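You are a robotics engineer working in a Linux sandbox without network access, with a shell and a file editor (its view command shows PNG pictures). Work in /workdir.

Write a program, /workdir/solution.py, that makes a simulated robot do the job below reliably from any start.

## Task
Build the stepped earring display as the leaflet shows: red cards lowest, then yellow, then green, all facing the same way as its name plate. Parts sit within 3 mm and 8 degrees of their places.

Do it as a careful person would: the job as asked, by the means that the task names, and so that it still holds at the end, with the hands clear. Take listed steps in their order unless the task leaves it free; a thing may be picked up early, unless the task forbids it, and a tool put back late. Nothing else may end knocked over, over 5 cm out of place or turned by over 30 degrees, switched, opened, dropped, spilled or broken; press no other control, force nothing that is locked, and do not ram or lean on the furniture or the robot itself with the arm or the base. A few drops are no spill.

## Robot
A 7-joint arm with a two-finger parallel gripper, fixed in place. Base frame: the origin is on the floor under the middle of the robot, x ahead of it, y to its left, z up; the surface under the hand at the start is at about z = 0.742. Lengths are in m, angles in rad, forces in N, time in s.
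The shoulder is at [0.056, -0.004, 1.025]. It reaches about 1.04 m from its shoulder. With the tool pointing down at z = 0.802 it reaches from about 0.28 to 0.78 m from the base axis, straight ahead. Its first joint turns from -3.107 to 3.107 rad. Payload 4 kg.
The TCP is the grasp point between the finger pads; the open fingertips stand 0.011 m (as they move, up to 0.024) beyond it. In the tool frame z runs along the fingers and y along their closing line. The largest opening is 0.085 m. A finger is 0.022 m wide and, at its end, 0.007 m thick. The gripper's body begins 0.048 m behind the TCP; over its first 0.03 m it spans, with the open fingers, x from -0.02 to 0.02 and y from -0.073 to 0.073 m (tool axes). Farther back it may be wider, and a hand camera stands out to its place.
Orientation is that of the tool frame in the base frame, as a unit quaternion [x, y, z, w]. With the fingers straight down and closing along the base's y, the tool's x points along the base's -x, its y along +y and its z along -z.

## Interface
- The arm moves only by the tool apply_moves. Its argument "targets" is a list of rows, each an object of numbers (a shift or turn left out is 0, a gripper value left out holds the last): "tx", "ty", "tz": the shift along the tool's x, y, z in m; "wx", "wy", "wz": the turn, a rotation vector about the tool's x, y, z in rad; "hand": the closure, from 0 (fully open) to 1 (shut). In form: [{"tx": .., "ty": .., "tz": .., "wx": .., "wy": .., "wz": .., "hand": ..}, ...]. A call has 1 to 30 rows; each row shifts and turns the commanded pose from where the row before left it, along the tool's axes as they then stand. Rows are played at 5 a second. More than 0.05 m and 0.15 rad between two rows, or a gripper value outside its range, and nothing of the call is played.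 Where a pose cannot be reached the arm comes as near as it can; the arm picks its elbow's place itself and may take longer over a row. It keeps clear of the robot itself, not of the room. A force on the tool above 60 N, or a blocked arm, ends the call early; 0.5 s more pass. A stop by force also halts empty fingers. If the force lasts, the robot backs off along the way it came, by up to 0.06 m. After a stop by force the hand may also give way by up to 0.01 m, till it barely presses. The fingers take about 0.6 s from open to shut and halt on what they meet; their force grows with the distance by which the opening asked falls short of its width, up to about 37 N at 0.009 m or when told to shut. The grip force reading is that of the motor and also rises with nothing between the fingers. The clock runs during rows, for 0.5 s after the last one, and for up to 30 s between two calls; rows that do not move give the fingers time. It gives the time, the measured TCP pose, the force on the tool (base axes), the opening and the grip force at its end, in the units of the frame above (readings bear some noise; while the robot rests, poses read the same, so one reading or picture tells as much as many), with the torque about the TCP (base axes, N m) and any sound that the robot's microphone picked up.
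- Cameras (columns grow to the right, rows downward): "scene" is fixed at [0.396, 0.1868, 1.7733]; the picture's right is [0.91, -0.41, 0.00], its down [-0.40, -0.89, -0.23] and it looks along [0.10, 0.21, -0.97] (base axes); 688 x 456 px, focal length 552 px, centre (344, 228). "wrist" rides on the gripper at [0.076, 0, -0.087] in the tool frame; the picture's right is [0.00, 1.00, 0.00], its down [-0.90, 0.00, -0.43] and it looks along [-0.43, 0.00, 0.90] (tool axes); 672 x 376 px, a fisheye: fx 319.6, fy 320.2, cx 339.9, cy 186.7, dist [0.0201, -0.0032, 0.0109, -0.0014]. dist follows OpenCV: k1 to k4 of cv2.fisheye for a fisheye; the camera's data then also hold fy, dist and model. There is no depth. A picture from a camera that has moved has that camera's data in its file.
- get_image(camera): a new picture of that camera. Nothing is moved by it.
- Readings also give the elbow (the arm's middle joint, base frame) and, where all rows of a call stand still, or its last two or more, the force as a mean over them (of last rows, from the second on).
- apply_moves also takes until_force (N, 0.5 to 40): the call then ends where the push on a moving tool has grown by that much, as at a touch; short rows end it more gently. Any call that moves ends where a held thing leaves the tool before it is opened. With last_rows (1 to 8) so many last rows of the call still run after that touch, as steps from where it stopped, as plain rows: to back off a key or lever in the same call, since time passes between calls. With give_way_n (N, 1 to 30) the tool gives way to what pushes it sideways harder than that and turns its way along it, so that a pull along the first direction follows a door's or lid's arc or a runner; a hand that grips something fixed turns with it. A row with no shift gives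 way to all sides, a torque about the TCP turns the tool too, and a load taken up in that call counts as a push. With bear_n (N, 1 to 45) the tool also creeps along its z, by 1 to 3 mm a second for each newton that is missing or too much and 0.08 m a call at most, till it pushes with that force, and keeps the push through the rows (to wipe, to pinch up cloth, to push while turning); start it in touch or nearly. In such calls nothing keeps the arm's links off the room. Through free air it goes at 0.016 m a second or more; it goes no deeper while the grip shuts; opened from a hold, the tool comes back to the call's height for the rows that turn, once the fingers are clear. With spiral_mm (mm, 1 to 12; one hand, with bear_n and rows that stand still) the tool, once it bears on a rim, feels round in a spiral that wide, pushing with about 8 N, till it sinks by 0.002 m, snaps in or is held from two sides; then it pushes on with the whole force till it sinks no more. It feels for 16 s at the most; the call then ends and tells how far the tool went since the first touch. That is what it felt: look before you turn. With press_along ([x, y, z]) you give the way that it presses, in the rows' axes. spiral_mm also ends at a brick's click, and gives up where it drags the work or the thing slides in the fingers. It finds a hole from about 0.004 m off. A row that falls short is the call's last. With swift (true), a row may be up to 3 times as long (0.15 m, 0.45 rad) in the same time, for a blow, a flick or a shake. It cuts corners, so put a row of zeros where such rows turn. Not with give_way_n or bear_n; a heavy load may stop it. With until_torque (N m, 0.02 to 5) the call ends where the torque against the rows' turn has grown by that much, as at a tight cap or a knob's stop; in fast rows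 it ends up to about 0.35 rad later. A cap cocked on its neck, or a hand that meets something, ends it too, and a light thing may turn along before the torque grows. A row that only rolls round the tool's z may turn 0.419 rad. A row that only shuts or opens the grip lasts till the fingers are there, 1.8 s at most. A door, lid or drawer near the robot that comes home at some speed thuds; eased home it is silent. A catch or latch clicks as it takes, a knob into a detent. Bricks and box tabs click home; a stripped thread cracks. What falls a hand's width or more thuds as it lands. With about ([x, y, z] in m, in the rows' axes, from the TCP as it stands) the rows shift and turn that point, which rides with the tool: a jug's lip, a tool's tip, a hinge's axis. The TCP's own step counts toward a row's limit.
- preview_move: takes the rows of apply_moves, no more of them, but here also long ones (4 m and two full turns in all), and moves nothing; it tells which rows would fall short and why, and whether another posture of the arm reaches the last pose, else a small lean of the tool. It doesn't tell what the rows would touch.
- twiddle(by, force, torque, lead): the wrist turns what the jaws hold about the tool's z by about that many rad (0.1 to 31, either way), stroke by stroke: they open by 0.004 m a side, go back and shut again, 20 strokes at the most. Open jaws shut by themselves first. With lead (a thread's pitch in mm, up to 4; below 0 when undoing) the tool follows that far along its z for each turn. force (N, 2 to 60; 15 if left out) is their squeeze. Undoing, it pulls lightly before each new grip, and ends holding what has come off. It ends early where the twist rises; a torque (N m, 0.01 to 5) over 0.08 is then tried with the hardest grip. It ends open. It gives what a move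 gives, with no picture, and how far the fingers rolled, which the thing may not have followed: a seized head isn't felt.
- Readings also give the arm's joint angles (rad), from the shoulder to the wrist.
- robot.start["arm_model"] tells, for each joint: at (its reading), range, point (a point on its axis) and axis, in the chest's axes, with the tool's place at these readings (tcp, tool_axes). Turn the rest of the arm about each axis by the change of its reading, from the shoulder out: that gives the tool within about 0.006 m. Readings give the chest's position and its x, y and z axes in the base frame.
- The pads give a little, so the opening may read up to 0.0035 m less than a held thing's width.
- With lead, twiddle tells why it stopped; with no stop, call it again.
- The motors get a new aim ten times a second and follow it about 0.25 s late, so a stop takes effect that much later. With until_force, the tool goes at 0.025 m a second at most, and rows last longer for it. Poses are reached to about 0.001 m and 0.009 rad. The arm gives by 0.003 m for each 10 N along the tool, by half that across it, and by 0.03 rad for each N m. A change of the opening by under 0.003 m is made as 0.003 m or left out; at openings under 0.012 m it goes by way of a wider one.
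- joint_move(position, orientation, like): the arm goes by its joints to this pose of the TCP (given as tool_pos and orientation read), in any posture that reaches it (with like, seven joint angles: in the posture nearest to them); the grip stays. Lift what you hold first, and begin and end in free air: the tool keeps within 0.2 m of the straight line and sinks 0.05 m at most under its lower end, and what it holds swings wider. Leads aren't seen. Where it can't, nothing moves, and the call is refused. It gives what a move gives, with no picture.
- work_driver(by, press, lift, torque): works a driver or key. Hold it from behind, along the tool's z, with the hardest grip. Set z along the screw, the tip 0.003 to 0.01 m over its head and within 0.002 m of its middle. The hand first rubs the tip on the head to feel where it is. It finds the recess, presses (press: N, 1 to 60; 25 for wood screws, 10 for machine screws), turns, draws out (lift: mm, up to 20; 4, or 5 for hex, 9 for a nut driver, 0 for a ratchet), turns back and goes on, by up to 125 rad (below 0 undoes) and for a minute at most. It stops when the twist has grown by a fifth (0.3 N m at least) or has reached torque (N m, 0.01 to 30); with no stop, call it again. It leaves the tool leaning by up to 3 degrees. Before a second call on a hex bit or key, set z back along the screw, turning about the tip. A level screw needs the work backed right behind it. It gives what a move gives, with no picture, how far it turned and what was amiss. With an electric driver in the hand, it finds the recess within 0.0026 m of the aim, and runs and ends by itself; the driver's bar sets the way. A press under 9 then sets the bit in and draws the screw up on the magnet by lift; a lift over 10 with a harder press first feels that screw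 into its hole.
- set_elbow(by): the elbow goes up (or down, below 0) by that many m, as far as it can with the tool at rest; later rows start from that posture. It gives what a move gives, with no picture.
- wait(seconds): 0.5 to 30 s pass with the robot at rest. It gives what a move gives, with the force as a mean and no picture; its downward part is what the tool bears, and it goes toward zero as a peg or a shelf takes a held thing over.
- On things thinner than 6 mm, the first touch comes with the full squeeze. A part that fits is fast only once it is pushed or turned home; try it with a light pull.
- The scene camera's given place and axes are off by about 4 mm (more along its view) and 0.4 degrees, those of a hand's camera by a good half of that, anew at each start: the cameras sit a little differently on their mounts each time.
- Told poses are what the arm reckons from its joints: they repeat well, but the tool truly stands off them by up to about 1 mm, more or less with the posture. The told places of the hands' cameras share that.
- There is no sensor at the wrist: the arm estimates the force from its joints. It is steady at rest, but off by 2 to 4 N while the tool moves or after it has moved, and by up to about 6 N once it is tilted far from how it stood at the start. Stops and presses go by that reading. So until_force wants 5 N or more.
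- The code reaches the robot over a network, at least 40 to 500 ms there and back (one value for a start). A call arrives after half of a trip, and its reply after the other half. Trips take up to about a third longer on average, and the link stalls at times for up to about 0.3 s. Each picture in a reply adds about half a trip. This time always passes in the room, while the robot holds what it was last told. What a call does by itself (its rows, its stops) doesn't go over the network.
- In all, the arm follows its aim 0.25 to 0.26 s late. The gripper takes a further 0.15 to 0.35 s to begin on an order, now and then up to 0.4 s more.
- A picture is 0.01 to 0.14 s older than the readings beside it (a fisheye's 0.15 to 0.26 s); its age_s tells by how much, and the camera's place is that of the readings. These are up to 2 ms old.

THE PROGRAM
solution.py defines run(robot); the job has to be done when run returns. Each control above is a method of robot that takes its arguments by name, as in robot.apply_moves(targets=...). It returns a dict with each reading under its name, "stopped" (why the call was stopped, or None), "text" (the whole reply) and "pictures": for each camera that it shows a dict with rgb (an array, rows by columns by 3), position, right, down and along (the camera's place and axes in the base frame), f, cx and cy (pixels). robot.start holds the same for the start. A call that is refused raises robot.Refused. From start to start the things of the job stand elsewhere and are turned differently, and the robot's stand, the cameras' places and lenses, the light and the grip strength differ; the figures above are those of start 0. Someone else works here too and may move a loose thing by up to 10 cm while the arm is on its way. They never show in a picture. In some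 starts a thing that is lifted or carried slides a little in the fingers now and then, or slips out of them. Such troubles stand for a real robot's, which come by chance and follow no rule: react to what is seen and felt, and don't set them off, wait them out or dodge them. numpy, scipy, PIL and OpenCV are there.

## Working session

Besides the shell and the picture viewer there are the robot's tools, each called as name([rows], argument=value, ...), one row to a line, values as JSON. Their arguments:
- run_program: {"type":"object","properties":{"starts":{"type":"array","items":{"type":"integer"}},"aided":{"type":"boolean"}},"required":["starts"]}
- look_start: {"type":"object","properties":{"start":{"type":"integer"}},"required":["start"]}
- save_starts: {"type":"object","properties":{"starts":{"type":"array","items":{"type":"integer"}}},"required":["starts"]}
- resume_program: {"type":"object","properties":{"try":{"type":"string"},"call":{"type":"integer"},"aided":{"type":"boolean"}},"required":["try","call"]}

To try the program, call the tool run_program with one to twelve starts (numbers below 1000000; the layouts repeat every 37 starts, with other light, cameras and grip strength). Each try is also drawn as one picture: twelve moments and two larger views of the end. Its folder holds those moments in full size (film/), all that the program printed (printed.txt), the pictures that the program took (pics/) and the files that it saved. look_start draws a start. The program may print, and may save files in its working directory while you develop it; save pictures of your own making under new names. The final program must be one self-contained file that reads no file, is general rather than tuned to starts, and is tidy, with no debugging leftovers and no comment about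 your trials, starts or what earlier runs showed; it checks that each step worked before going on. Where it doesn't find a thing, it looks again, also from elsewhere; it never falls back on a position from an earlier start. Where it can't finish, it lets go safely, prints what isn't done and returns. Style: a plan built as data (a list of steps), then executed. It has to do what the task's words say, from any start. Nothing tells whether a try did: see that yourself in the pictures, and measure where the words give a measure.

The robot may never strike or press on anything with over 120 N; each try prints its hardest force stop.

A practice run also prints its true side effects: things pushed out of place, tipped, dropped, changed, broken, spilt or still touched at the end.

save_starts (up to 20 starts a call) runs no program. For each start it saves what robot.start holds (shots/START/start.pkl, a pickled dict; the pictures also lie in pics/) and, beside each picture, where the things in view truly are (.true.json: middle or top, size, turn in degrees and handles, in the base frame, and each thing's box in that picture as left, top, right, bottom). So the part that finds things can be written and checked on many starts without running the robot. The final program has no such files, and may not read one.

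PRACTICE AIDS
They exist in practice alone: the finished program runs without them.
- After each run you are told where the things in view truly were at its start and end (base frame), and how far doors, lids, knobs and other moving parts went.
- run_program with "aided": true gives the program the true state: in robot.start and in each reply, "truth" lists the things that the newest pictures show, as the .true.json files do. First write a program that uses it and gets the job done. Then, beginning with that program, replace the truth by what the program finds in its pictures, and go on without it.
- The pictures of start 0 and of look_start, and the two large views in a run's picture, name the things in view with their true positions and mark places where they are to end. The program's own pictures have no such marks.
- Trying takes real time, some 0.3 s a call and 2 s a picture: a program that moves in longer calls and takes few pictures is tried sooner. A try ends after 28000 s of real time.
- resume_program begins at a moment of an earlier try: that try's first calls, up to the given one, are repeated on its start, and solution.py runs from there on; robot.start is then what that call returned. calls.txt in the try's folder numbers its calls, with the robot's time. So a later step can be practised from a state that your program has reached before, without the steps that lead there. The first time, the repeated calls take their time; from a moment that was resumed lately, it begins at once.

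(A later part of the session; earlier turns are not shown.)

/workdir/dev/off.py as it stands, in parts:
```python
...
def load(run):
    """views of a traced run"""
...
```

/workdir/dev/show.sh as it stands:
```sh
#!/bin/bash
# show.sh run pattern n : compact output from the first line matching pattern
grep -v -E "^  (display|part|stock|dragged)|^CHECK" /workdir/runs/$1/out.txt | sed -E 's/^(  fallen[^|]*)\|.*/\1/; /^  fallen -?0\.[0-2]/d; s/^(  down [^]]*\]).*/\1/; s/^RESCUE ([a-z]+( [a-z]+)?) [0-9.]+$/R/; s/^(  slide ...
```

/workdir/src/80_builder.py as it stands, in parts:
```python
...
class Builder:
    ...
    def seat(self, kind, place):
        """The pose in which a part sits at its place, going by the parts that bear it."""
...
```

run_program(starts=[223,225,228,230,233,235,239,243,246,250,253,256], aided=true)

```text
start 223: the program ran to its end; ended at 4120 s after 1664 calls; force stops 0; side effects: none; picture: runs/051_start223/film.png
truly, at the start (base frame, m): display base middle [0.507, 0.419, 0.754], turned -52.0 degrees; short post middle [0.529, 0.182, 0.761], turned 140.0 degrees; short post middle [0.464, 0.053, 0.761], turned -155.0 degrees; tall post middle [0.609, 0.069, 0.776], turned -12.0 degrees; tall post middle [0.674, 0.101, 0.776], turned 92.0 degrees; card rail middle [0.176, 0.416, 0.747], turned -56.0 degrees; card rail middle [0.373, 0.216, 0.747], turned -45.0 degrees; card rail middle [0.41, 0.29, 0.747], turned -56.0 degrees; red earring card middle [0.288, 0.568, 0.774], turned -55.0 degrees; red earring card middle [0.233, 0.437, 0.774], turned -55.0 degrees; red earring card middle [0.381, 0.54, 0.774], turned -55.0 degrees; yellow earring card middle [0.19, 0.5, 0.774], turned -55.0 degrees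; yellow earring card middle [0.332, 0.506, 0.774], turned -55.0 degrees; yellow earring card middle [0.387, 0.637, 0.774], turned -55.0 degrees; green earring card middle [0.239, 0.534, 0.774], turned -55.0 degrees; green earring card middle [0.337, 0.603, 0.774], turned -55.0 degrees
truly, at the end (base frame, m): display base middle [0.507, 0.419, 0.754], turned -52.0 degrees; short post middle [0.442, 0.502, 0.777], turned 163.0 degrees; short post middle [0.571, 0.336, 0.777], turned -147.0 degrees; tall post middle [0.614, 0.371, 0.792], turned -153.0 degrees; tall post middle [0.485, 0.535, 0.792], turned -23.0 degrees; card rail middle [0.55, 0.453, 0.823], turned -52.0 degrees; card rail middle [0.506, 0.419, 0.793], turned -52.0 degrees; card rail middle [0.464, 0.385, 0.763], turned 128.0 degrees; red earring card middle [0.504, 0.337, 0.791], turned -52.0 degrees; red earring card middle [0.425, 0.434, 0.79], turned -52.0 degrees; red earring card middle [0.464, 0.385, 0.79], turned -51.0 degrees; yellow earring card middle [0.442, 0.472, 0.777], turned -139.0 degrees; yellow earring card middle [0.469, 0.469, 0.821], turned -52.0 degrees; yellow earring card middle [0.506, 0.419, 0.82], turned -52.0 degrees; green earring card middle [0.423, 0.558, 0.757], turned -50.0 degrees; green earring card middle [0.472, 0.635, 0.742], turned -48.0 degrees
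cpu 1093 pics 632

start 225: the program did not end by itself; ended at 1594 s after 624 calls; force stops 0; side effects: none; picture: runs/051_start225/film.png
truly, at the start (base frame, m): display base middle [0.544, 0.471, 0.754], turned -51.0 degrees; short post middle [0.722, 0.174, 0.761], turned -14.0 degrees; short post middle [0.631, 0.315, 0.761], turned -47.0 degrees; tall post middle [0.622, 0.224, 0.776], turned 119.0 degrees; tall post middle [0.739, 0.299, 0.776], turned -46.0 degrees; card rail middle [0.344, 0.29, 0.747], turned -55.0 degrees; card rail middle [0.401, 0.328, 0.747], turned -50.0 degrees; card rail middle [0.489, 0.324, 0.747], turned -50.0 degrees; red earring card middle [0.308, 0.589, 0.774], turned -52.0 degrees; red earring card middle [0.262, 0.455, 0.774], turned -52.0 degrees; red earring card middle [0.402, 0.567, 0.774], turned -52.0 degrees; yellow earring card middle [0.214, 0.515, 0.774], turned -52.0 degrees; yellow earring card middle [0.356, 0.53, 0.774], turned -52.0 degrees; yellow earring card middle [0.402, 0.664, 0.774], turned -52.0 degrees; green earring card middle [0.261, 0.552, 0.774], turned -52.0 degrees; green earring card middle [0.355, 0.627, 0.774], turned -52.0 degrees
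truly, at the end (base frame, m): display base middle [0.523, 0.45, 0.754], turned -54.0 degrees; short post middle [0.585, 0.365, 0.777], turned -113.0 degrees; short post middle [0.461, 0.535, 0.777], turned -26.0 degrees; tall post middle [0.629, 0.398, 0.792], turned 84.0 degrees; tall post middle [0.505, 0.567, 0.792], turned -10.0 degrees; card rail middle [0.567, 0.482, 0.823], turned 126.0 degrees; card rail middle [0.522, 0.45, 0.793], turned 126.0 degrees; card rail middle [0.478, 0.417, 0.763], turned 126.0 degrees; red earring card middle [0.308, 0.589, 0.774], turned -52.0 degrees; red earring card middle [0.262, 0.455, 0.774], turned -52.0 degrees; red earring card middle [0.402, 0.567, 0.774], turned -52.0 degrees; yellow earring card middle [0.214, 0.515, 0.774], turned -52.0 degrees; yellow earring card middle [0.358, 0.532, 0.774], turned -52.0 degrees; yellow earring card middle [0.402, 0.664, 0.774], turned -52.0 degrees; green earring card middle [0.261, 0.552, 0.774], turned -52.0 degrees; green earring card middle [0.355, 0.627, 0.774], turned -52.0 degrees

start 228: the program ran to its end; ended at 5725 s after 2138 calls; force stops 0; side effects: none; picture: runs/051_start228/film.png
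truly, at the start (base frame, m): display base middle [0.63, 0.21, 0.746], turned -66.0 degrees; short post middle [0.521, -0.039, 0.753], turned -166.0 degrees; short post middle [0.611, 0.028, 0.753], turned 39.0 degrees; tall post middle [0.736, -0.041, 0.768], turned 86.0 degrees; tall post middle [0.738, 0.031, 0.768], turned 89.0 degrees; card rail middle [0.395, 0.087, 0.739], turned 114.0 degrees; card rail middle [0.439, 0.181, 0.739], turned -75.0 degrees; card rail middle [0.49, 0.227, 0.739], turned -76.0 degrees; red earring card middle [0.461, 0.469, 0.766], turned -75.0 degrees; red earring card middle [0.365, 0.365, 0.766], turned -75.0 degrees; red earring card middle [0.539, 0.411, 0.766], turned -75.0 degrees; yellow earring card middle [0.345, 0.438, 0.766], turned -75.0 degrees; yellow earring card middle [0.481, 0.396, 0.766], turned -75.0 degrees; yellow earring card middle [0.577, 0.5, 0.766], turned -75.0 degrees; green earring card middle [0.403, 0.454, 0.766], turned -75.0 degrees; green earring card middle [0.519, 0.484, 0.766], turned -75.0 degrees
truly, at the end (base frame, m): display base middle [0.63, 0.21, 0.746], turned -66.0 degrees; short post middle [0.673, 0.114, 0.769], turned -20.0 degrees; short post middle [0.587, 0.305, 0.769], turned 139.0 degrees; tall post middle [0.724, 0.136, 0.784], turned 77.0 degrees; tall post middle [0.638, 0.328, 0.784], turned 24.0 degrees; card rail middle [0.681, 0.232, 0.815], turned 114.0 degrees; card rail middle [0.63, 0.21, 0.785], turned 114.0 degrees; card rail middle [0.58, 0.187, 0.755], turned -66.0 degrees; red earring card middle [0.58, 0.188, 0.782], turned -66.0 degrees; red earring card middle [0.555, 0.244, 0.782], turned -66.0 degrees; red earring card middle [0.606, 0.13,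 0.782], turned -66.0 degrees; yellow earring card middle [0.605, 0.266, 0.812], turned -65.0 degrees; yellow earring card middle [0.63, 0.21, 0.812], turned -66.0 degrees; yellow earring card middle [0.655, 0.154, 0.812], turned -65.0 degrees; green earring card middle [0.681, 0.233, 0.842], turned -66.0 degrees; green earring card middle [0.707, 0.176, 0.842], turned -66.0 degrees
cpu 892 pics 664

start 230: the program ran to its end; ended at 4903 s after 1926 calls; force stops 0; side effects: dis yellow2 on the floor; picture: runs/051_start230/film.png
truly, at the start (base frame, m): display base middle [0.382, 0.464, 0.758], turned -43.0 degrees; short post middle [0.622, 0.339, 0.765], turned 173.0 degrees; short post middle [0.424, 0.197, 0.765], turned -107.0 degrees; tall post middle [0.451, 0.278, 0.78], turned -30.0 degrees; tall post middle [0.492, 0.054, 0.78], turned -163.0 degrees; card rail middle [0.255, 0.248, 0.751], turned -44.0 degrees; card rail middle [0.302, 0.299, 0.751], turned -50.0 degrees; card rail middle [0.323, 0.359, 0.751], turned -41.0 degrees; red earring card middle [0.142, 0.568, 0.778], turned -41.0 degrees; red earring card middle [0.121, 0.427, 0.778], turned -41.0 degrees; red earring card middle [0.239, 0.563, 0.778], turned -41.0 degrees; yellow earring card middle [0.064, 0.477, 0.778], turned -41.0 degrees; yellow earring card middle [0.2, 0.518, 0.778], turned -41.0 degrees; yellow earring card middle [0.221, 0.658, 0.778], turned -41.0 degrees; green earring card middle [0.103, 0.523, 0.778], turned -41.0 degrees; green earring card middle [0.182, 0.613, 0.778], turned -41.0 degrees
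truly, at the end (base frame, m): display base middle [0.382, 0.464, 0.758], turned -43.0 degrees; short post middle [0.305, 0.535, 0.781], turned -155.0 degrees; short post middle [0.458, 0.393, 0.781], turned -44.0 degrees; tall post middle [0.496, 0.433, 0.796], turned -73.0 degrees; tall post middle [0.342, 0.576, 0.796], turned 154.0 degrees; card rail middle [0.419, 0.505, 0.827], turned 137.0 degrees; card rail middle [0.382, 0.464, 0.797], turned -43.0 degrees; card rail middle [0.345, 0.424, 0.767], turned 137.0 degrees; red earring card middle [0.346, 0.424, 0.794], turned -43.0 degrees; red earring card middle [0.299, 0.466, 0.794], turned -43.0 degrees; red earring card middle [0.391, 0.382, 0.794], turned -43.0 degrees; yellow earring card middle [0.429, 0.422, 0.824], turned -43.0 degrees; yellow earring card middle [0.382, 0.465, 0.824], turned -43.0 degrees; green earring card middle [0.465, 0.463, 0.854], turned -43.0 degrees; green earring card middle [0.42, 0.505, 0.854], turned -43.0 degrees; green earring card middle [0.373, 0.547, 0.854], turned -43.0 degrees
cpu 1819 pics 730

start 233: the program ran to its end; ended at 5312 s after 2000 calls; force stops 0; side effects: none; picture: runs/051_start233/film.png
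truly, at the start (base frame, m): display base middle [0.581, 0.45, 0.754], turned 136.0 degrees; short post middle [0.607, 0.21, 0.761], turned 118.0 degrees; short post middle [0.69, 0.319, 0.761], turned 97.0 degrees; tall post middle [0.657, 0.134, 0.776], turned -132.0 degrees; tall post middle [0.502, 0.233, 0.776], turned -108.0 degrees; card rail middle [0.35, 0.359, 0.747], turned -53.0 degrees; card rail middle [0.405, 0.378, 0.747], turned -49.0 degrees; card rail middle [0.433, 0.429, 0.747], turned -47.0 degrees; red earring card middle [0.299, 0.647, 0.774], turned -49.0 degrees; red earring card middle [0.258, 0.511, 0.774], turned -49.0 degrees; red earring card middle [0.394, 0.628, 0.774], turned -49.0 degrees; yellow earring card middle [0.208, 0.569, 0.774], turned -49.0 degrees; yellow earring card middle [0.349, 0.589, 0.774], turned -49.0 degrees; yellow earring card middle [0.391, 0.725, 0.774], turned -49.0 degrees; green earring card middle [0.254, 0.608, 0.774], turned -49.0 degrees; green earring card middle [0.345, 0.686, 0.774], turned -49.0 degrees
truly, at the end (base frame, m): display base middle [0.555, 0.423, 0.754], turned 136.0 degrees; short post middle [0.48, 0.496, 0.777], turned 72.0 degrees; short post middle [0.631, 0.351, 0.777], turned -112.0 degrees; tall post middle [0.441, 0.456, 0.792], turned -45.0 degrees; tall post middle [0.593, 0.311, 0.792], turned 29.0 degrees; card rail middle [0.577, 0.442, 0.768], turned -42.0 degrees; card rail middle [0.556, 0.423, 0.793], turned -44.0 degrees; card rail middle [0.593, 0.462, 0.763], turned 136.0 degrees; red earring card middle [0.549, 0.505, 0.79], turned 136.0 degrees; red earring card middle [0.594, 0.462, 0.79], turned 136.0 degrees; red earring card middle [0.639,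 0.419, 0.79], turned 136.0 degrees; yellow earring card middle [0.556, 0.423, 0.82], turned 136.0 degrees; yellow earring card middle [0.601, 0.38, 0.82], turned 136.0 degrees; yellow earring card middle [0.512, 0.466, 0.82], turned 136.0 degrees; green earring card middle [0.576, 0.347, 0.756], turned 136.0 degrees; green earring card middle [0.535, 0.39, 0.756], turned 136.0 degrees
cpu 1181 pics 732

start 235: the program ran to its end; ended at 4041 s after 1543 calls; force stops 0; side effects: none; picture: runs/051_start235/film.png
truly, at the start (base frame, m): display base middle [0.62, 0.063, 0.757], turned -77.0 degrees; short post middle [0.6, -0.144, 0.764], turned 104.0 degrees; short post middle [0.615, -0.207, 0.764], turned 72.0 degrees; tall post middle [0.465, -0.283, 0.779], turned -47.0 degrees; tall post middle [0.768, -0.086, 0.779], turned -124.0 degrees; card rail middle [0.362, 0.081, 0.75], turned -72.0 degrees; card rail middle [0.424, 0.093, 0.75], turned -73.0 degrees; card rail middle [0.486, 0.047, 0.75], turned -75.0 degrees; red earring card middle [0.46, 0.352, 0.777], turned -75.0 degrees; red earring card middle [0.363, 0.248, 0.777], turned -75.0 degrees; red earring card middle [0.537, 0.294, 0.777], turned -75.0 degrees; yellow earring card middle [0.344, 0.321, 0.777], turned -75.0 degrees; yellow earring card middle [0.479, 0.279, 0.777], turned -75.0 degrees; yellow earring card middle [0.576, 0.383, 0.777], turned -75.0 degrees; green earring card middle [0.402, 0.337, 0.777], turned -75.0 degrees; green earring card middle [0.518, 0.368, 0.777], turned -75.0 degrees
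truly, at the end (base frame, m): display base middle [0.611, 0.061, 0.757], turned -75.0 degrees; short post middle [0.584, 0.163, 0.78], turned 90.0 degrees; short post middle [0.638, -0.04, 0.78], turned -48.0 degrees; tall post middle [0.637, 0.177, 0.795], turned -121.0 degrees; tall post middle [0.692, -0.026, 0.795], turned -65.0 degrees; card rail middle [0.665, 0.076, 0.826], turned -75.0 degrees; card rail middle [0.612, 0.062, 0.796], turned -75.0 degrees; card rail middle [0.558, 0.047, 0.766], turned 105.0 degrees; red earring card middle [0.573, -0.013, 0.793], turned -75.0 degrees; red earring card middle [0.558, 0.047, 0.793], turned -76.0 degrees; red earring card middle [0.543, 0.107, 0.793], turned -75.0 degrees; yellow earring card middle [0.594, 0.121, 0.823], turned -75.0 degrees; yellow earring card middle [0.612, 0.062, 0.823], turned -75.0 degrees; yellow earring card middle [0.628, 0.002, 0.823], turned -75.0 degrees; green earring card middle [0.648, 0.136, 0.853], turned -75.0 degrees; green earring card middle [0.681, 0.016, 0.853], turned -75.0 degrees
cpu 758 pics 502

start 239: the program ran to its end; ended at 2411 s after 1036 calls; force stops 0; side effects: none; picture: runs/051_start239/film.png
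truly, at the start (base frame, m): display base middle [0.415, 0.48, 0.746], turned -40.0 degrees; short post middle [0.473, 0.199, 0.753], turned 57.0 degrees; short post middle [0.58, 0.281, 0.753], turned -128.0 degrees; tall post middle [0.68, 0.352, 0.768], turned -174.0 degrees; tall post middle [0.438, 0.124, 0.768], turned 7.0 degrees; card rail middle [0.247, 0.278, 0.739], turned -41.0 degrees; card rail middle [0.286, 0.328, 0.739], turned -42.0 degrees; card rail middle [0.374, 0.347, 0.739], turned -37.0 degrees; red earring card middle [0.141, 0.557, 0.766], turned -37.0 degrees; red earring card middle [0.129, 0.416, 0.766], turned -37.0 degrees; red earring card middle [0.238, 0.559, 0.766], turned -37.0 degrees; yellow earring card middle [0.069, 0.462, 0.766], turned -37.0 degrees; yellow earring card middle [0.202, 0.511, 0.766], turned -37.0 degrees; yellow earring card middle [0.214, 0.653, 0.766], turned -37.0 degrees; green earring card middle [0.105, 0.509, 0.766], turned -37.0 degrees; green earring card middle [0.178, 0.605, 0.766], turned -37.0 degrees
truly, at the end (base frame, m): display base middle [0.415, 0.48, 0.746], turned -40.0 degrees; short post middle [0.496, 0.414, 0.769], turned 34.0 degrees; short post middle [0.335, 0.548, 0.769], turned -63.0 degrees; tall post middle [0.369, 0.59, 0.784], turned 49.0 degrees; tall post middle [0.531, 0.456, 0.784], turned -32.0 degrees; card rail middle [0.449, 0.523, 0.815], turned 140.0 degrees; card rail middle [0.415, 0.48, 0.785], turned 140.0 degrees; card rail middle [0.38, 0.438, 0.755], turned -40.0 degrees; red earring card middle [0.332, 0.477, 0.782], turned -40.0 degrees; red earring card middle [0.428, 0.399, 0.782], turned -40.0 degrees; red earring card middle [0.38, 0.438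, 0.782], turned -40.0 degrees; yellow earring card middle [0.462, 0.44, 0.812], turned -40.0 degrees; yellow earring card middle [0.416, 0.48, 0.812], turned -40.0 degrees; yellow earring card middle [0.367, 0.521, 0.812], turned -40.0 degrees; green earring card middle [0.4, 0.561, 0.842], turned -40.0 degrees; green earring card middle [0.449, 0.524, 0.842], turned -40.0 degrees
cpu 375 pics 344

start 243: the program ran to its end; ended at 2377 s after 831 calls; force stops 0; side effects: none; picture: runs/051_start243/film.png
truly, at the start (base frame, m): display base middle [0.415, 0.412, 0.746], turned -49.0 degrees; short post middle [0.612, 0.188, 0.753], turned -102.0 degrees; short post middle [0.44, 0.052, 0.753], turned 123.0 degrees; tall post middle [0.458, 0.097, 0.768], turned -66.0 degrees; tall post middle [0.539, 0.284, 0.768], turned -111.0 degrees; card rail middle [0.254, 0.277, 0.739], turned -47.0 degrees; card rail middle [0.294, 0.312, 0.739], turned -51.0 degrees; card rail middle [0.324, 0.353, 0.739], turned -49.0 degrees; red earring card middle [0.173, 0.584, 0.766], turned -49.0 degrees; red earring card middle [0.133, 0.447, 0.766], turned -49.0 degrees; red earring card middle [0.268, 0.566, 0.766], turned -49.0 degrees; yellow earring card middle [0.082, 0.504, 0.766], turned -49.0 degrees; yellow earring card middle [0.223, 0.527, 0.766], turned -49.0 degrees; yellow earring card middle [0.263, 0.663, 0.766], turned -49.0 degrees; green earring card middle [0.127, 0.544, 0.766], turned -49.0 degrees; green earring card middle [0.218, 0.623, 0.766], turned -49.0 degrees
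truly, at the end (base frame, m): display base middle [0.415, 0.413, 0.746], turned -49.0 degrees; short post middle [0.346, 0.492, 0.769], turned -45.0 degrees; short post middle [0.485, 0.334, 0.769], turned -61.0 degrees; tall post middle [0.525, 0.37, 0.784], turned -145.0 degrees; tall post middle [0.387, 0.528, 0.784], turned 49.0 degrees; card rail middle [0.312, 0.354, 0.771], turned -156.0 degrees; card rail middle [0.416, 0.413, 0.785], turned 131.0 degrees; card rail middle [0.374, 0.376, 0.755], turned -49.0 degrees; red earring card middle [0.173, 0.584, 0.766], turned -49.0 degrees; red earring card middle [0.133, 0.447, 0.766], turned -49.0 degrees; red earring card middle [0.268, 0.566, 0.766], turned -49.0 degrees; yellow earring card middle [0.082, 0.504, 0.766], turned -49.0 degrees; yellow earring card middle [0.223, 0.527, 0.766], turned -49.0 degrees; yellow earring card middle [0.263, 0.663, 0.766], turned -49.0 degrees; green earring card middle [0.127, 0.544, 0.766], turned -49.0 degrees; green earring card middle [0.218, 0.623, 0.766], turned -49.0 degrees
cpu 1109 pics 295

start 246: the program ran to its end; ended at 3731 s after 1500 calls; force stops 0; side effects: none; picture: runs/051_start246/film.png
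truly, at the start (base frame, m): display base middle [0.45, 0.505, 0.75], turned -40.0 degrees; short post middle [0.551, 0.259, 0.757], turned -179.0 degrees; short post middle [0.58, 0.315, 0.757], turned -173.0 degrees; tall post middle [0.585, 0.211, 0.772], turned -38.0 degrees; tall post middle [0.575, 0.369, 0.772], turned -75.0 degrees; card rail middle [0.268, 0.348, 0.743], turned -46.0 degrees; card rail middle [0.337, 0.413, 0.743], turned -43.0 degrees; card rail middle [0.475, 0.186, 0.743], turned -56.0 degrees; red earring card middle [0.216, 0.642, 0.77], turned -49.0 degrees; red earring card middle [0.174, 0.506, 0.77], turned -49.0 degrees; red earring card middle [0.311, 0.623, 0.77], turned -49.0 degrees; yellow earring card middle [0.125, 0.564, 0.77], turned -49.0 degrees; yellow earring card middle [0.265, 0.584, 0.77], turned -49.0 degrees; yellow earring card middle [0.307, 0.72, 0.77], turned -49.0 degrees; green earring card middle [0.17, 0.603, 0.77], turned -49.0 degrees; green earring card middle [0.261, 0.681, 0.77], turned -49.0 degrees
truly, at the end (base frame, m): display base middle [0.45, 0.505, 0.75], turned -40.0 degrees; short post middle [0.37, 0.573, 0.773], turned -116.0 degrees; short post middle [0.531, 0.438, 0.773], turned 105.0 degrees; tall post middle [0.566, 0.48, 0.788], turned -18.0 degrees; tall post middle [0.404, 0.614, 0.788], turned -172.0 degrees; card rail middle [0.451, 0.506, 0.789], turned 140.0 degrees; card rail middle [0.416, 0.463, 0.759], turned -40.0 degrees; card rail middle [0.485, 0.547, 0.819], turned 140.0 degrees; red earring card middle [0.464, 0.423, 0.786], turned -40.0 degrees; red earring card middle [0.368, 0.503, 0.786], turned -40.0 degrees; red earring card middle [0.415, 0.463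, 0.786], turned -40.0 degrees; yellow earring card middle [0.403, 0.545, 0.816], turned -40.0 degrees; yellow earring card middle [0.451, 0.506, 0.816], turned -40.0 degrees; yellow earring card middle [0.499, 0.466, 0.816], turned -40.0 degrees; green earring card middle [0.485, 0.548, 0.846], turned -40.0 degrees; green earring card middle [0.437, 0.588, 0.846], turned -40.0 degrees
cpu 704 pics 488

start 250: the program ran to its end; ended at 4347 s after 1854 calls; force stops 0; side effects: none; picture: runs/051_start250/film.png
truly, at the start (base frame, m): display base middle [0.584, 0.393, 0.751], turned 132.0 degrees; short post middle [0.404, 0.162, 0.758], turned -177.0 degrees; short post middle [0.76, 0.159, 0.758], turned -136.0 degrees; tall post middle [0.702, 0.225, 0.773], turned 151.0 degrees; tall post middle [0.659, -0.002, 0.773], turned 114.0 degrees; card rail middle [0.379, 0.28, 0.744], turned -50.0 degrees; card rail middle [0.453, 0.274, 0.744], turned -54.0 degrees; card rail middle [0.482, 0.316, 0.744], turned -52.0 degrees; red earring card middle [0.34, 0.564, 0.771], turned -53.0 degrees; red earring card middle [0.291, 0.431, 0.771], turned -53.0 degrees; red earring card middle [0.434, 0.541, 0.771], turned -53.0 degrees; yellow earring card middle [0.245, 0.491, 0.771], turned -53.0 degrees; yellow earring card middle [0.387, 0.504, 0.771], turned -53.0 degrees; yellow earring card middle [0.435, 0.637, 0.771], turned -53.0 degrees; green earring card middle [0.293, 0.528, 0.771], turned -53.0 degrees; green earring card middle [0.388, 0.601, 0.771], turned -53.0 degrees
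truly, at the end (base frame, m): display base middle [0.571, 0.382, 0.751], turned 132.0 degrees; short post middle [0.642, 0.304, 0.774], turned 76.0 degrees; short post middle [0.502, 0.46, 0.774], turned -152.0 degrees; tall post middle [0.461, 0.424, 0.789], turned -28.0 degrees; tall post middle [0.601, 0.268, 0.789], turned -69.0 degrees; card rail middle [0.531, 0.346, 0.82], turned -48.0 degrees; card rail middle [0.572, 0.382, 0.79], turned -48.0 degrees; card rail middle [0.612, 0.419, 0.76], turned -48.0 degrees; red earring card middle [0.653, 0.373, 0.787], turned 132.0 degrees; red earring card middle [0.629, 0.339, 0.782], turned 131.0 degrees; red earring card middle [0.612, 0.419, 0.787], turned 132.0 degrees; yellow earring card middle [0.575, 0.341, 0.817], turned 132.0 degrees; yellow earring card middle [0.613, 0.336, 0.817], turned 132.0 degrees; yellow earring card middle [0.573, 0.382, 0.817], turned 132.0 degrees; green earring card middle [0.573, 0.3, 0.847], turned 132.0 degrees; green earring card middle [0.49, 0.426, 0.77], turned -147.0 degrees
cpu 1203 pics 699

start 253: the program ran to its end; ended at 3380 s after 1630 calls; force stops 0; side effects: none; picture: runs/051_start253/film.png
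truly, at the start (base frame, m): display base middle [0.394, 0.589, 0.755], turned 138.0 degrees; short post middle [0.537, 0.427, 0.762], turned -160.0 degrees; short post middle [0.5, 0.393, 0.762], turned 152.0 degrees; tall post middle [0.638, 0.366, 0.777], turned 1.0 degrees; tall post middle [0.445, 0.298, 0.777], turned 122.0 degrees; card rail middle [0.234, 0.379, 0.748], turned -34.0 degrees; card rail middle [0.253, 0.456, 0.748], turned -44.0 degrees; card rail middle [0.347, 0.467, 0.748], turned 141.0 degrees; red earring card middle [0.08, 0.695, 0.775], turned -37.0 degrees; red earring card middle [0.069, 0.553, 0.775], turned -37.0 degrees; red earring card middle [0.177, 0.698, 0.775], turned -37.0 degrees; yellow earring card middle [0.009, 0.599, 0.775], turned -37.0 degrees; yellow earring card middle [0.141, 0.65, 0.775], turned -37.0 degrees; yellow earring card middle [0.152, 0.791, 0.775], turned -37.0 degrees; green earring card middle [0.044, 0.647, 0.775], turned -37.0 degrees; green earring card middle [0.116, 0.743, 0.775], turned -37.0 degrees
truly, at the end (base frame, m): display base middle [0.371, 0.557, 0.755], turned 137.0 degrees; short post middle [0.294, 0.629, 0.778], turned 146.0 degrees; tall post middle [0.411, 0.445, 0.793], turned 34.0 degrees; tall post middle [0.257, 0.588, 0.793], turned -37.0 degrees; card rail middle [0.334, 0.518, 0.824], turned 137.0 degrees; card rail middle [0.371, 0.557, 0.794], turned -43.0 degrees; card rail middle [0.408, 0.596, 0.764], turned -43.0 degrees; red earring card middle [0.505, 0.282, 0.744], turned 28.0 degrees; red earring card middle [0.177, 0.698, 0.775], turned -37.0 degrees; yellow earring card middle [0.009, 0.599, 0.775], turned -37.0 degrees; yellow earring card middle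 [0.211, 0.631, 0.763], turned -112.0 degrees; yellow earring card middle [0.152, 0.791, 0.775], turned -37.0 degrees; green earring card middle [0.084, 0.652, 0.758], turned -38.0 degrees; green earring card middle [0.116, 0.743, 0.775], turned -37.0 degrees; green earring card middle [0.379, 0.476, 0.852], turned 137.0 degrees; leaflet middle [0.454, 0.849, 0.873], turned -33.0 degrees
cpu 245 pics 541

start 256: the program ran to its end; ended at 5346 s after 1999 calls; force stops 0; side effects: none; picture: runs/051_start256/film.png
truly, at the start (base frame, m): display base middle [0.694, 0.268, 0.75], turned -58.0 degrees; short post middle [0.605, 0.008, 0.757], turned 178.0 degrees; short post middle [0.81, 0.021, 0.757], turned 82.0 degrees; tall post middle [0.634, 0.046, 0.772], turned 116.0 degrees; tall post middle [0.898, 0.166, 0.772], turned -138.0 degrees; card rail middle [0.465, 0.169, 0.743], turned -62.0 degrees; card rail middle [0.531, 0.2, 0.743], turned -57.0 degrees; card rail middle [0.563, 0.257, 0.743], turned -61.0 degrees; red earring card middle [0.464, 0.495, 0.77], turned -59.0 degrees; red earring card middle [0.401, 0.367, 0.77], turned -59.0 degrees; red earring card middle [0.555, 0.461, 0.77], turned -59.0 degrees; yellow earring card middle [0.362, 0.432, 0.77], turned -59.0 degrees; yellow earring card middle [0.504, 0.43, 0.77], turned -59.0 degrees; yellow earring card middle [0.567, 0.557, 0.77], turned -59.0 degrees; green earring card middle [0.413, 0.463, 0.77], turned -59.0 degrees; green earring card middle [0.516, 0.526, 0.77], turned -59.0 degrees
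truly, at the end (base frame, m): display base middle [0.663, 0.246, 0.75], turned -58.0 degrees; short post middle [0.608, 0.336, 0.773], turned -136.0 degrees; short post middle [0.718, 0.157, 0.773], turned 68.0 degrees; tall post middle [0.654, 0.364, 0.788], turned 55.0 degrees; tall post middle [0.765, 0.186, 0.788], turned 101.0 degrees; card rail middle [0.71, 0.275, 0.819], turned 122.0 degrees; card rail middle [0.662, 0.246, 0.789], turned 122.0 degrees; card rail middle [0.615, 0.217, 0.759], turned -58.0 degrees; red earring card middle [0.583, 0.27, 0.786], turned -59.0 degrees; red earring card middle [0.649, 0.165, 0.786], turned -58.0 degrees; red earring card middle [0.616, 0.217, 0.786], turned -58.0 degrees; yellow earring card middle [0.662, 0.246, 0.816], turned -59.0 degrees; yellow earring card middle [0.63, 0.299, 0.816], turned -58.0 degrees; yellow earring card middle [0.695, 0.193, 0.816], turned -58.0 degrees; green earring card middle [0.678, 0.328, 0.846], turned -58.0 degrees; green earring card middle [0.711, 0.275, 0.846], turned -58.0 degrees
cpu 925 pics 667
```

```bash
cd /workdir && cat > dev/sum2.sh <<'E'
#!/bin/bash
# one line per run: the troubles in short
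for d in /workdir/runs/$1*; do echo -n "== $(basename $d) R$(grep -c '^RESCUE' $d/out.txt) inj$(grep -c '^INJ' $d/out.txt): "; awk '/^(tall|short|rail|red|green|yellow) /{cur=$1; new=1} /^Noticed/{ if(new){printf "\n%s@%d", cur, NR; new=0}; printf "\n%s", substr($0,10)} /^Not done|^The display|Error/{printf "\n%s", substr($0,1,100)}' $d/out.txt | sed -E 's/the (part|[a-z ]+) has slipped out.*/DROP/; s/the fingers cannot get at.*/noslide/; s/.*cannot be picked up.*/nopick/; s/a fallen.*not found.*/notfound/; s/the fingers have missed.*/missed/; s/the fingers have met.*/met/; s/6 attempts.*/FAIL/; s/.*not where it was.*/moved/; s/.*does not go into.*/noseat/; s/.*not seen in its seat.*/unseen/; /is missing/d; /^$/d' | cut -c1-70 | uniq -c | awk '{n=$1;$1="";printf "%s%s;", $0, (n>1?"x"n:"")}'; echo; done
E
chmod +x dev/sum2.sh; dev/sum2.sh 051; tail -5 runs/051_start225/out.txt | cut -c1-200; cat runs/051_start225/printed.txt | tail -5; dmesg 2>/dev/null | tail -3
```

```text
== 051_start223 R40 inj5:  tall@11; DROPx2; green@132; DROP; noslidex3; DROP; noslide; FAIL; green@188; noslidex6; FAIL; yellow@236; DROP; noslidex3; yellow@288; noslidex6; FAIL; red@403; green@411; noslidex6; FAIL; green@459; noslidex6; FAIL; yellow@507; noslidex6; FAIL; Not done:;
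== 051_start225 R15 inj2:  tall@23; DROP; moved; green@146; DROP; nopick;
== 051_start228 R80 inj5:  short@47; DROP; rail@90; moved; green@119; DROP; nopick; yellow@317; DROP; nopickx2; yellow@734; DROP; red@826; DROP; The display is built.;
== 051_start230 R28 inj5:  short@47; DROP; yellow@142; DROPx4; the arm fell short of its goal.x2; FAIL; yellow@371; the arm fell short of its goal.; red@520; yellow@542; the arm fell short of its goal.; missedx5; FAIL; Not done:;
== 051_start233 R40 inj5:  tall@23; DROP; short@72; DROPx2; notfoundx4; FAIL; rail@203; green@217; green@219; green@221; yellow@223; yellow@225; yellow@227; red@229; red@231; red@233; short@253; nopick; rail@287; DROPx2; met; green@338; unseen; noslidex3; unseenx2; FAIL; green@445; unseen; noslidex5; FAIL; green@514; noslidex6; FAIL; red@686; Not done:;
== 051_start235 R50 inj4:  green@114; DROPx2; yellow@282; DROP; red@385; DROP; red@399; movedx5; nopick; FAIL; The display is built.;
== 051_start239 R12 inj5:  tall@13; DROPx3; rail@124; moved; rail@145; DROP; yellow@262; DROP; The display is built.;
== 051_start243 R14 inj5:  tall@11; DROPx2; short@56; DROP; short@65; DROP; rail@121; DROP; met; the arm fell short of its goal.; met; DROPx2; FAIL; green@177; green@179; green@181; yellow@183; yellow@185; yellow@187; red@189; red@191; red@193; rail@215; metx6; FAIL; green@253; green@255; green@257; yellow@259; yellow@261; yellow@263; red@265; red@267; red@269; Not done:;
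== 051_start246 R48 inj5:  rail@83; DROP; moved; DROP; green@117; DROP; noslidex3; DROP; green@344; DROPx2; yellow@437; DROP; red@593; moved; The display is built.;
== 051_start250 R42 inj5:  tall@11; DROP; short@56; DROP; green@138; DROP; noslidex5; FAIL; yellow@197; DROP; noslidex3; yellow@244; noslidex6; FAIL; red@292; DROP; noslidex3; red@351; noslidex6; FAIL; green@491; noslidex6; FAIL; yellow@539; noslidex6; FAIL; red@587; noslidex6; FAIL; Not done:;
== 051_start253 R17 inj5:  tall@11; DROP; tall@28; movedx2; short@86; DROP; rail@124; DROP; green@156; DROPx2; green@223; DROP; the arm fell short of its goal.x5; FAIL; green@232; the arm fell short of its goal.x6; FAIL; yellow@245; DROP; the arm fell short of its goal.x5; FAIL; yellow@254; the arm fell short of its goal.x6; FAIL; yellow@263; the arm fell short of its goal.x6; FAIL; red@275; the arm fell short of its goal.x6; FAIL; red@285; the arm fell short of its goal.x6; FAIL; red@296; the arm fell short of its goal.x6; FAIL; the arm fell short of its goal.x2; green@308; the arm fell short of its goal.x6; FAIL; green@317; the arm fell short of its goal.x6; FAIL; yellow@326; the arm fell short of its goal.x6; FAIL; yellow@335; the arm fell short of its goal.x6; FAIL; yellow@344; the arm fell short of its goal.x6; FAIL; red@353; the arm fell short of its goal.x6; FAIL; red@362; the arm fell short of its goal.x6; FAIL; red@374; the arm fell short of its goal.x6; FAIL; the arm fell short of its goal.x2; Not done:;
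== 051_start256 R67 inj5:  tall@11; DROPx2; tall@73; DROP; green@183; DROP; nopickx3; green@341; nopickx6; FAIL; yellow@533; DROP; red@721; green@736; noslidex6; FAIL; Not done:;
  direct 148.4 side inf
  route 9 of 78 cost 3.14 [-12. -54.   0.]
  press 2.0 [-12. -54.   0.] lean 0.00
  touched 0.8 0.2 F 3.0
  slid 54.7 
```

```bash
cd /workdir && cat > dev/q.py <<'E'
import sys,glob,pickle,numpy as np,os
np.set_printoptions(precision=2,suppress=True)
if len(sys.argv)>2:
    c=pickle.load(open(glob.glob('/workdir/runs/'+sys.argv[1])[-1]+'/calls.pkl','rb'))
    for n,name,k,o in c:
        if int(sys.argv[2])<=n<=int(sys.argv[3]) and 'tool_pos' in o: print(n,name[:5],len(k.get('targets',())),(np.array(o['tool_pos'])*1000).round(),np.array(o['joint angles']),'op%.0f'%(o['opening']*1000),np.array(o['ft_force']).round(),(o['stopped'] or '')[11:45])
else:
  for d in sorted(glob.glob('/workdir/runs/'+sys.argv[1]+'*')):
    if not os.path.exists(d+'/calls.pkl'): continue
    c=[(n,o['joint angles']) for n,_,_,o in pickle.load(open(d+'/calls.pkl','rb')) if 'joint angles' in o];q=np.array([x[1] for x in c])
    print(d[-12:],'|q3| max %.2f'%abs(q[:,2]).max(),'n>1',(abs(q[:,2])>1).sum(),'q6 min %.2f'%q[:,5].min(),[n for n,x in c if x[5]<0][:1],(q[:,5]<0).sum())
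E
python dev/q.py 05; dev/show.sh 051_start230 3 16 260
```

```text
050_start188 |q3| max 0.80 n>1 0 q6 min 0.55 [] 0
050_start190 |q3| max 0.87 n>1 0 q6 min 0.52 [] 0
050_start191 |q3| max 1.91 n>1 324 q6 min 0.26 [] 0
050_start192 |q3| max 1.33 n>1 58 q6 min 0.32 [] 0
050_start198 |q3| max 1.48 n>1 80 q6 min 0.51 [] 0
050_start202 |q3| max 1.15 n>1 1 q6 min 0.53 [] 0
050_start207 |q3| max 0.81 n>1 0 q6 min 0.41 [] 0
050_start209 |q3| max 1.08 n>1 9 q6 min 0.24 [] 0
050_start212 |q3| max 1.54 n>1 17 q6 min 0.41 [] 0
050_start214 |q3| max 1.35 n>1 7 q6 min 0.27 [] 0
050_start217 |q3| max 0.96 n>1 0 q6 min 0.51 [] 0
050_start220 |q3| max 0.82 n>1 0 q6 min 0.51 [] 0
051_start223 |q3| max 1.35 n>1 97 q6 min 0.31 [] 0
051_start228 |q3| max 1.87 n>1 170 q6 min 0.26 [] 0
051_start230 |q3| max 1.82 n>1 406 q6 min 0.25 [] 0
051_start233 |q3| max 1.31 n>1 34 q6 min 0.25 [] 0
051_start235 |q3| max 1.85 n>1 241 q6 min 0.01 [] 0
051_start239 |q3| max 1.63 n>1 52 q6 min 0.29 [] 0
051_start243 |q3| max 1.89 n>1 250 q6 min 0.34 [] 0
051_start246 |q3| max 1.37 n>1 67 q6 min 0.05 [] 0
051_start250 |q3| max 1.49 n>1 26 q6 min 0.25 [] 0
051_start253 |q3| max 2.17 n>1 733 q6 min -2.06 [544] 738
051_start256 |q3| max 1.60 n>1 166 q6 min 0.31 [] 0
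R fallen 0.79 z15 [0. 0. 1.]; found 53 [509.8 309.1 756.5]; take cost 0.5 pitch -0 lean 0.0 0.0; shut 22.0 21.6 [-1.5, 0.7, 1.0]; held 56 [ 0.1 -0.1 -0. 0.1 0.2 -0. ] 0.66 22.0 ; held 57 [ 0.1 -0.1 -0. 0. -0. -0. ] 0.53 22.0 ; held 58 [-0. -0. 0. -0.1 -0.3 -0.
Noticed: the part has slipped out of the fingers. PLACED 114 [ -0.5 -2.6 -0.4 119.8 -0.3 -4.8] 0.11 -0.03;
R fallen 0.88 z17 [-0. -1. -0.01]; found 119 [243. 617.2 759. ]; direct 111.5 side inf; route 19 of 128 cost 1.63 [114. 36. 0.]; press 3.0 [114. 36. 0.] lean 0.25; touched -0.2 0.4 F 2.7; slid 119.0 ;
R fallen 0.86 z11 [-0.41 -0.91 -0. ]; found 124 [297.4 634.6 752.3]; direct 88.6 side inf; route 10 of 119 cost 1.18 [60. 18. 0.]; push 0.0 [26.1 30.3 0. ] lean 0.00; slid 39.4 ;
R fallen 0.78 z3 [-0.06 -1. 0.04]; found 129 [304.2 640.5 744.2]; direct 126.4 side inf; route 9 of 118 cost 1.63 [54. 12. 0.]; press 5.1 [54. 12. 0.] lean 0.00; touched 0.8 1.4 F 4.1; slid 55.0 ;
R fallen 0.91 z2 [ 0.01 -1. -0. ]; found 134 [348.2 650.5 743.2]; direct 126.9 side inf; route 25 of 111 cost 0.99 [ 150. -132. 0.]; press 5.8 [ 150. -132. 0.] lean 0.00; touched -0.1 1.3 F 3.8; slid 200.1 ;
R fallen 0.90 z1 [-0.01 -1. -0. ]; found 139 [490.1 529.7 743. ]; direct 140.3 side inf; route 15 of 87 cost 0.71 [ 84. -84. 261.8]; press 5.5 [ 84. -84. 261.8] lean 0.00; touched 0.0 1.1 F 3.6; slid 118.8 ;
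R fallen 0.91 z2 [ 0.01 -1. -0. ]; found 144 [567.5 450.5 743.4]; direct 137.2 side inf; route 73 of 73 cost 0.48 [ -48. -408. 1309.]; press 2.4 [ -48. -408. 1309.] lean 0.00; touched -0.2 2.5 F 4.4; slid 399.9 ;
R fallen 0.92 z2 [-0. -1. -0.01]; found 149 [514.9 44.1 743.6]; direct 41.3 side inf; edge 4 [ 0. 0.2 0. 0. -0. -4.9] 0.8469788555382592; at edge -24.9 [-31.7 -36.6 55.7]; press 0.7 [-31.7 -36.6 55.7] lean 0.00; touched -0.1 1.0 F 4.8; slid 47.8 ;
R fallen 0.89 z1 [ 0.02 -1. -0.02]; found 154 [483.5 8.9 742.8]; direct 0.1 side inf; edge 3 [ 0. 0.1 0. -0. -0. 4.5] 0.8015552786636724; at edge 22.3 [-0.8 -0.9 4.4]; grasp 0.1; shut 2.5 2.4 [-2.4, -0.7, 1.9];
Noticed: the part has slipped out of the fingers. PLACED 163 [ -0.4 -2.3 -0.3 118.9 0.4 -11.9] 0.00 -0.09;
R fallen 0.91 z2 [-0. -1. -0.]; found 168 [537.4 230.5 743.4]; direct 106.1 side inf; route 35 of 35 cost 0.22 [ -18. -192. -785.4]; press 0.0 [ -18. -192. -785.4] lean 0.00; touched -0.4 0.9 F 3.7; slid 192.4 ;
R fallen 0.91 z2 [-0. -1. -0.01]; found 173 [520.9 40.9 743.4]; direct 36.3 side inf; edge 4 [ 0. -0.2 0. 0. -0. -3.8] 0.8482766790183092; at edge -26.7 [-32.9 -37.9 -77.1]; press 0.7 [-32.9 -37.9 -77.1] lean 0.00; touched -0.0 1.4 F 5.1; slid 49.5 ;
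R fallen 0.90 z1 [ 0.01 -1. -0.02]; found 178 [489.7 4.5 742.8]; direct 0.1 side inf; edge 3 [ 0. 0.1 -0. -0. -0. 4.2] 0.8135645424857119; at edge 21.5 [-1.4 -1.5 2.1]; grasp 0.1; shut 2.5 2.4 [-1.6, 0.3, 2.8];
Noticed: the part has slipped out of the fingers. PLACED 187 [ -1. -2.7 -0.1 128. -0.2 -5.6] 0.12 0.02;
R fallen 0.91 z2 [-0.01 -1. 0. ]; found 192 [566.6 24. 743.1]; direct inf side inf; route 18 of 18 cost 0.13 [ -48. 18. -2618.]; press 1.4 [ -48. 18. -2618.] lean 0.00; touched 0.1 1.6 F 5.0; slid 50.2 ;
```

```bash
cd /workdir && dev/show.sh 051_start230 19 7 300; grep INJ runs/051_start230/out.txt; python dev/q.py 051_start253 538 547
```

```text
R fallen 0.91 z2 [-0.01 -1. -0. ]; found 197 [516.5 32.9 743.7]; direct 46.7 side inf; route 5 of 5 cost 0.04 [ 6. 6. -1047.2]; press 0.0 [ 6. 6. -1047.2] lean 0.00; touched -0.5 2.0 F 5.7; slid 8.1 ;
R fallen 0.92 z2 [-0.01 -1. -0.01]; found 202 [525.3 38.1 743.6]; direct 42.6 side inf; route 4 of 4 cost 0.03 [ -6. 0. -785.4]; press 0.0 [ -6. 0. -785.4] lean 0.00; touched -0.5 1.3 F 4.2; slid 6.3 ;
R fallen 0.91 z2 [-0.01 -1. -0.01]; found 207 [524.8 39.7 743.5]; direct 42.5 side inf; edge 4 [ 0. -0.1 0. 0. -0. -4.8] 0.8476702973746029; at edge -28.3 [ -33.9 -39.2 -593.8]; press 0.7 [ -33.9 -39.2 -593.8] lean 0.00; touched -0.2 1.0 F 4.4; slid 49.9 ;
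R fallen 0.90 z1 [ 0.02 -1. -0.03]; found 212 [492.6 1.1 743. ]; direct 0.1 side inf; edge 3 [ 0. -0. -0. -0. -0. 4.3] 0.8046598733873463; at edge 22.0 [ -1.1 -1.1 -20.7]; grasp 0.1; shut 2.5 2.4 [-2.5, -0.5, 3.9];
Noticed: the part has slipped out of the fingers. PLACED 221 [-1. -1.6 -1.3 86.2 -0.3 -1.7] 0.08 -0.12;
R fallen 0.37 z19 [-0.02 0.99 -0.1 ]; fallen 0.33 z14 [0.06 1. 0.01]; fallen 0.37 z19 [ 0.18 0.98 -0.06]; fallen 0.31 z31 [ 0.04 -0.05 -1. ]; fallen 0.33 z84 [ 0.93 0.35 -0.15]; fallen 0.73 z30 [0.39 0.62 0.68]; fallen 0.36 z11 [ 0.09 0.98 -0.2 ]; fallen 0.43 z17 [ 0.13 0.98 -0.12]; fallen 0.36 z16 
R fallen 0.35 z57 [-0.96 0.28 -0.02]; fallen 0.32 z55 [-0.94 0.32 -0.07]; fallen 0.38 z19 [ 0.14 0.99 -0.08]; fallen 0.34 z15 [-0.01 1. -0. ]; fallen 0.52 z1 [0.05 1. 0.02]; fallen 0.35 z17 [ 0.36 0.91 -0.21]; fallen 0.42 z44 [1. 0.05 0.01]; fallen 0.78 z35 [-0.45 0.64 -0.63]; fallen 0.42 z1 [0.03 1
INJECTED 11 [460.4 371.7 881.6]
INJECTED 0 [323.8 517.4 919.2]
INJECTED 22 [483.  256.5 869.6]
INJECTED 6 [489.7  45.2 841. ]
INJECTED 2 [478.1  -5.1 841.2]
538 apply 30 [493.  91. 967.] [-1.29  1.   -1.36  2.29 -0.63  0.08  0.96] op28 [ 1. -0. -1.] 
539 apply 19 [482.  60. 740.] [-1.52  2.01 -0.89  1.97 -0.41  0.4   1.16] op28 [-0.  1.  1.] 
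540 apply 10 [504.  88. 740.] [-1.45  2.08 -0.95  1.96 -0.43  0.31  1.18] op28 [ 0. -3. -1.] 
541 apply 3 [504.  88. 741.] [-1.45  2.08 -0.95  1.96 -0.43  0.31  1.18] op2 [ 1. -1.  3.] 
542 apply 6 [504.  88. 760.] [-1.45  2.05 -0.98  2.01 -0.44  0.27  1.16] op2 [ 0. -2. -3.] 
544 apply 21 [342. 514. 918.] [ 0.63  1.02 -1.13  1.11 -2.27 -1.48  0.8 ] op2 [-1. -3.  1.] 
545 apply 3 [341. 515. 917.] [ 0.63  1.02 -1.13  1.12 -2.26 -1.48  0.8 ] op2 [ 2. -4.  0.] 
547 apply 3 [379. 475. 916.] [ 0.51  1.   -1.15  1.19 -2.26 -1.46  0.86] op2 [ 1. -1.  1.] 
```

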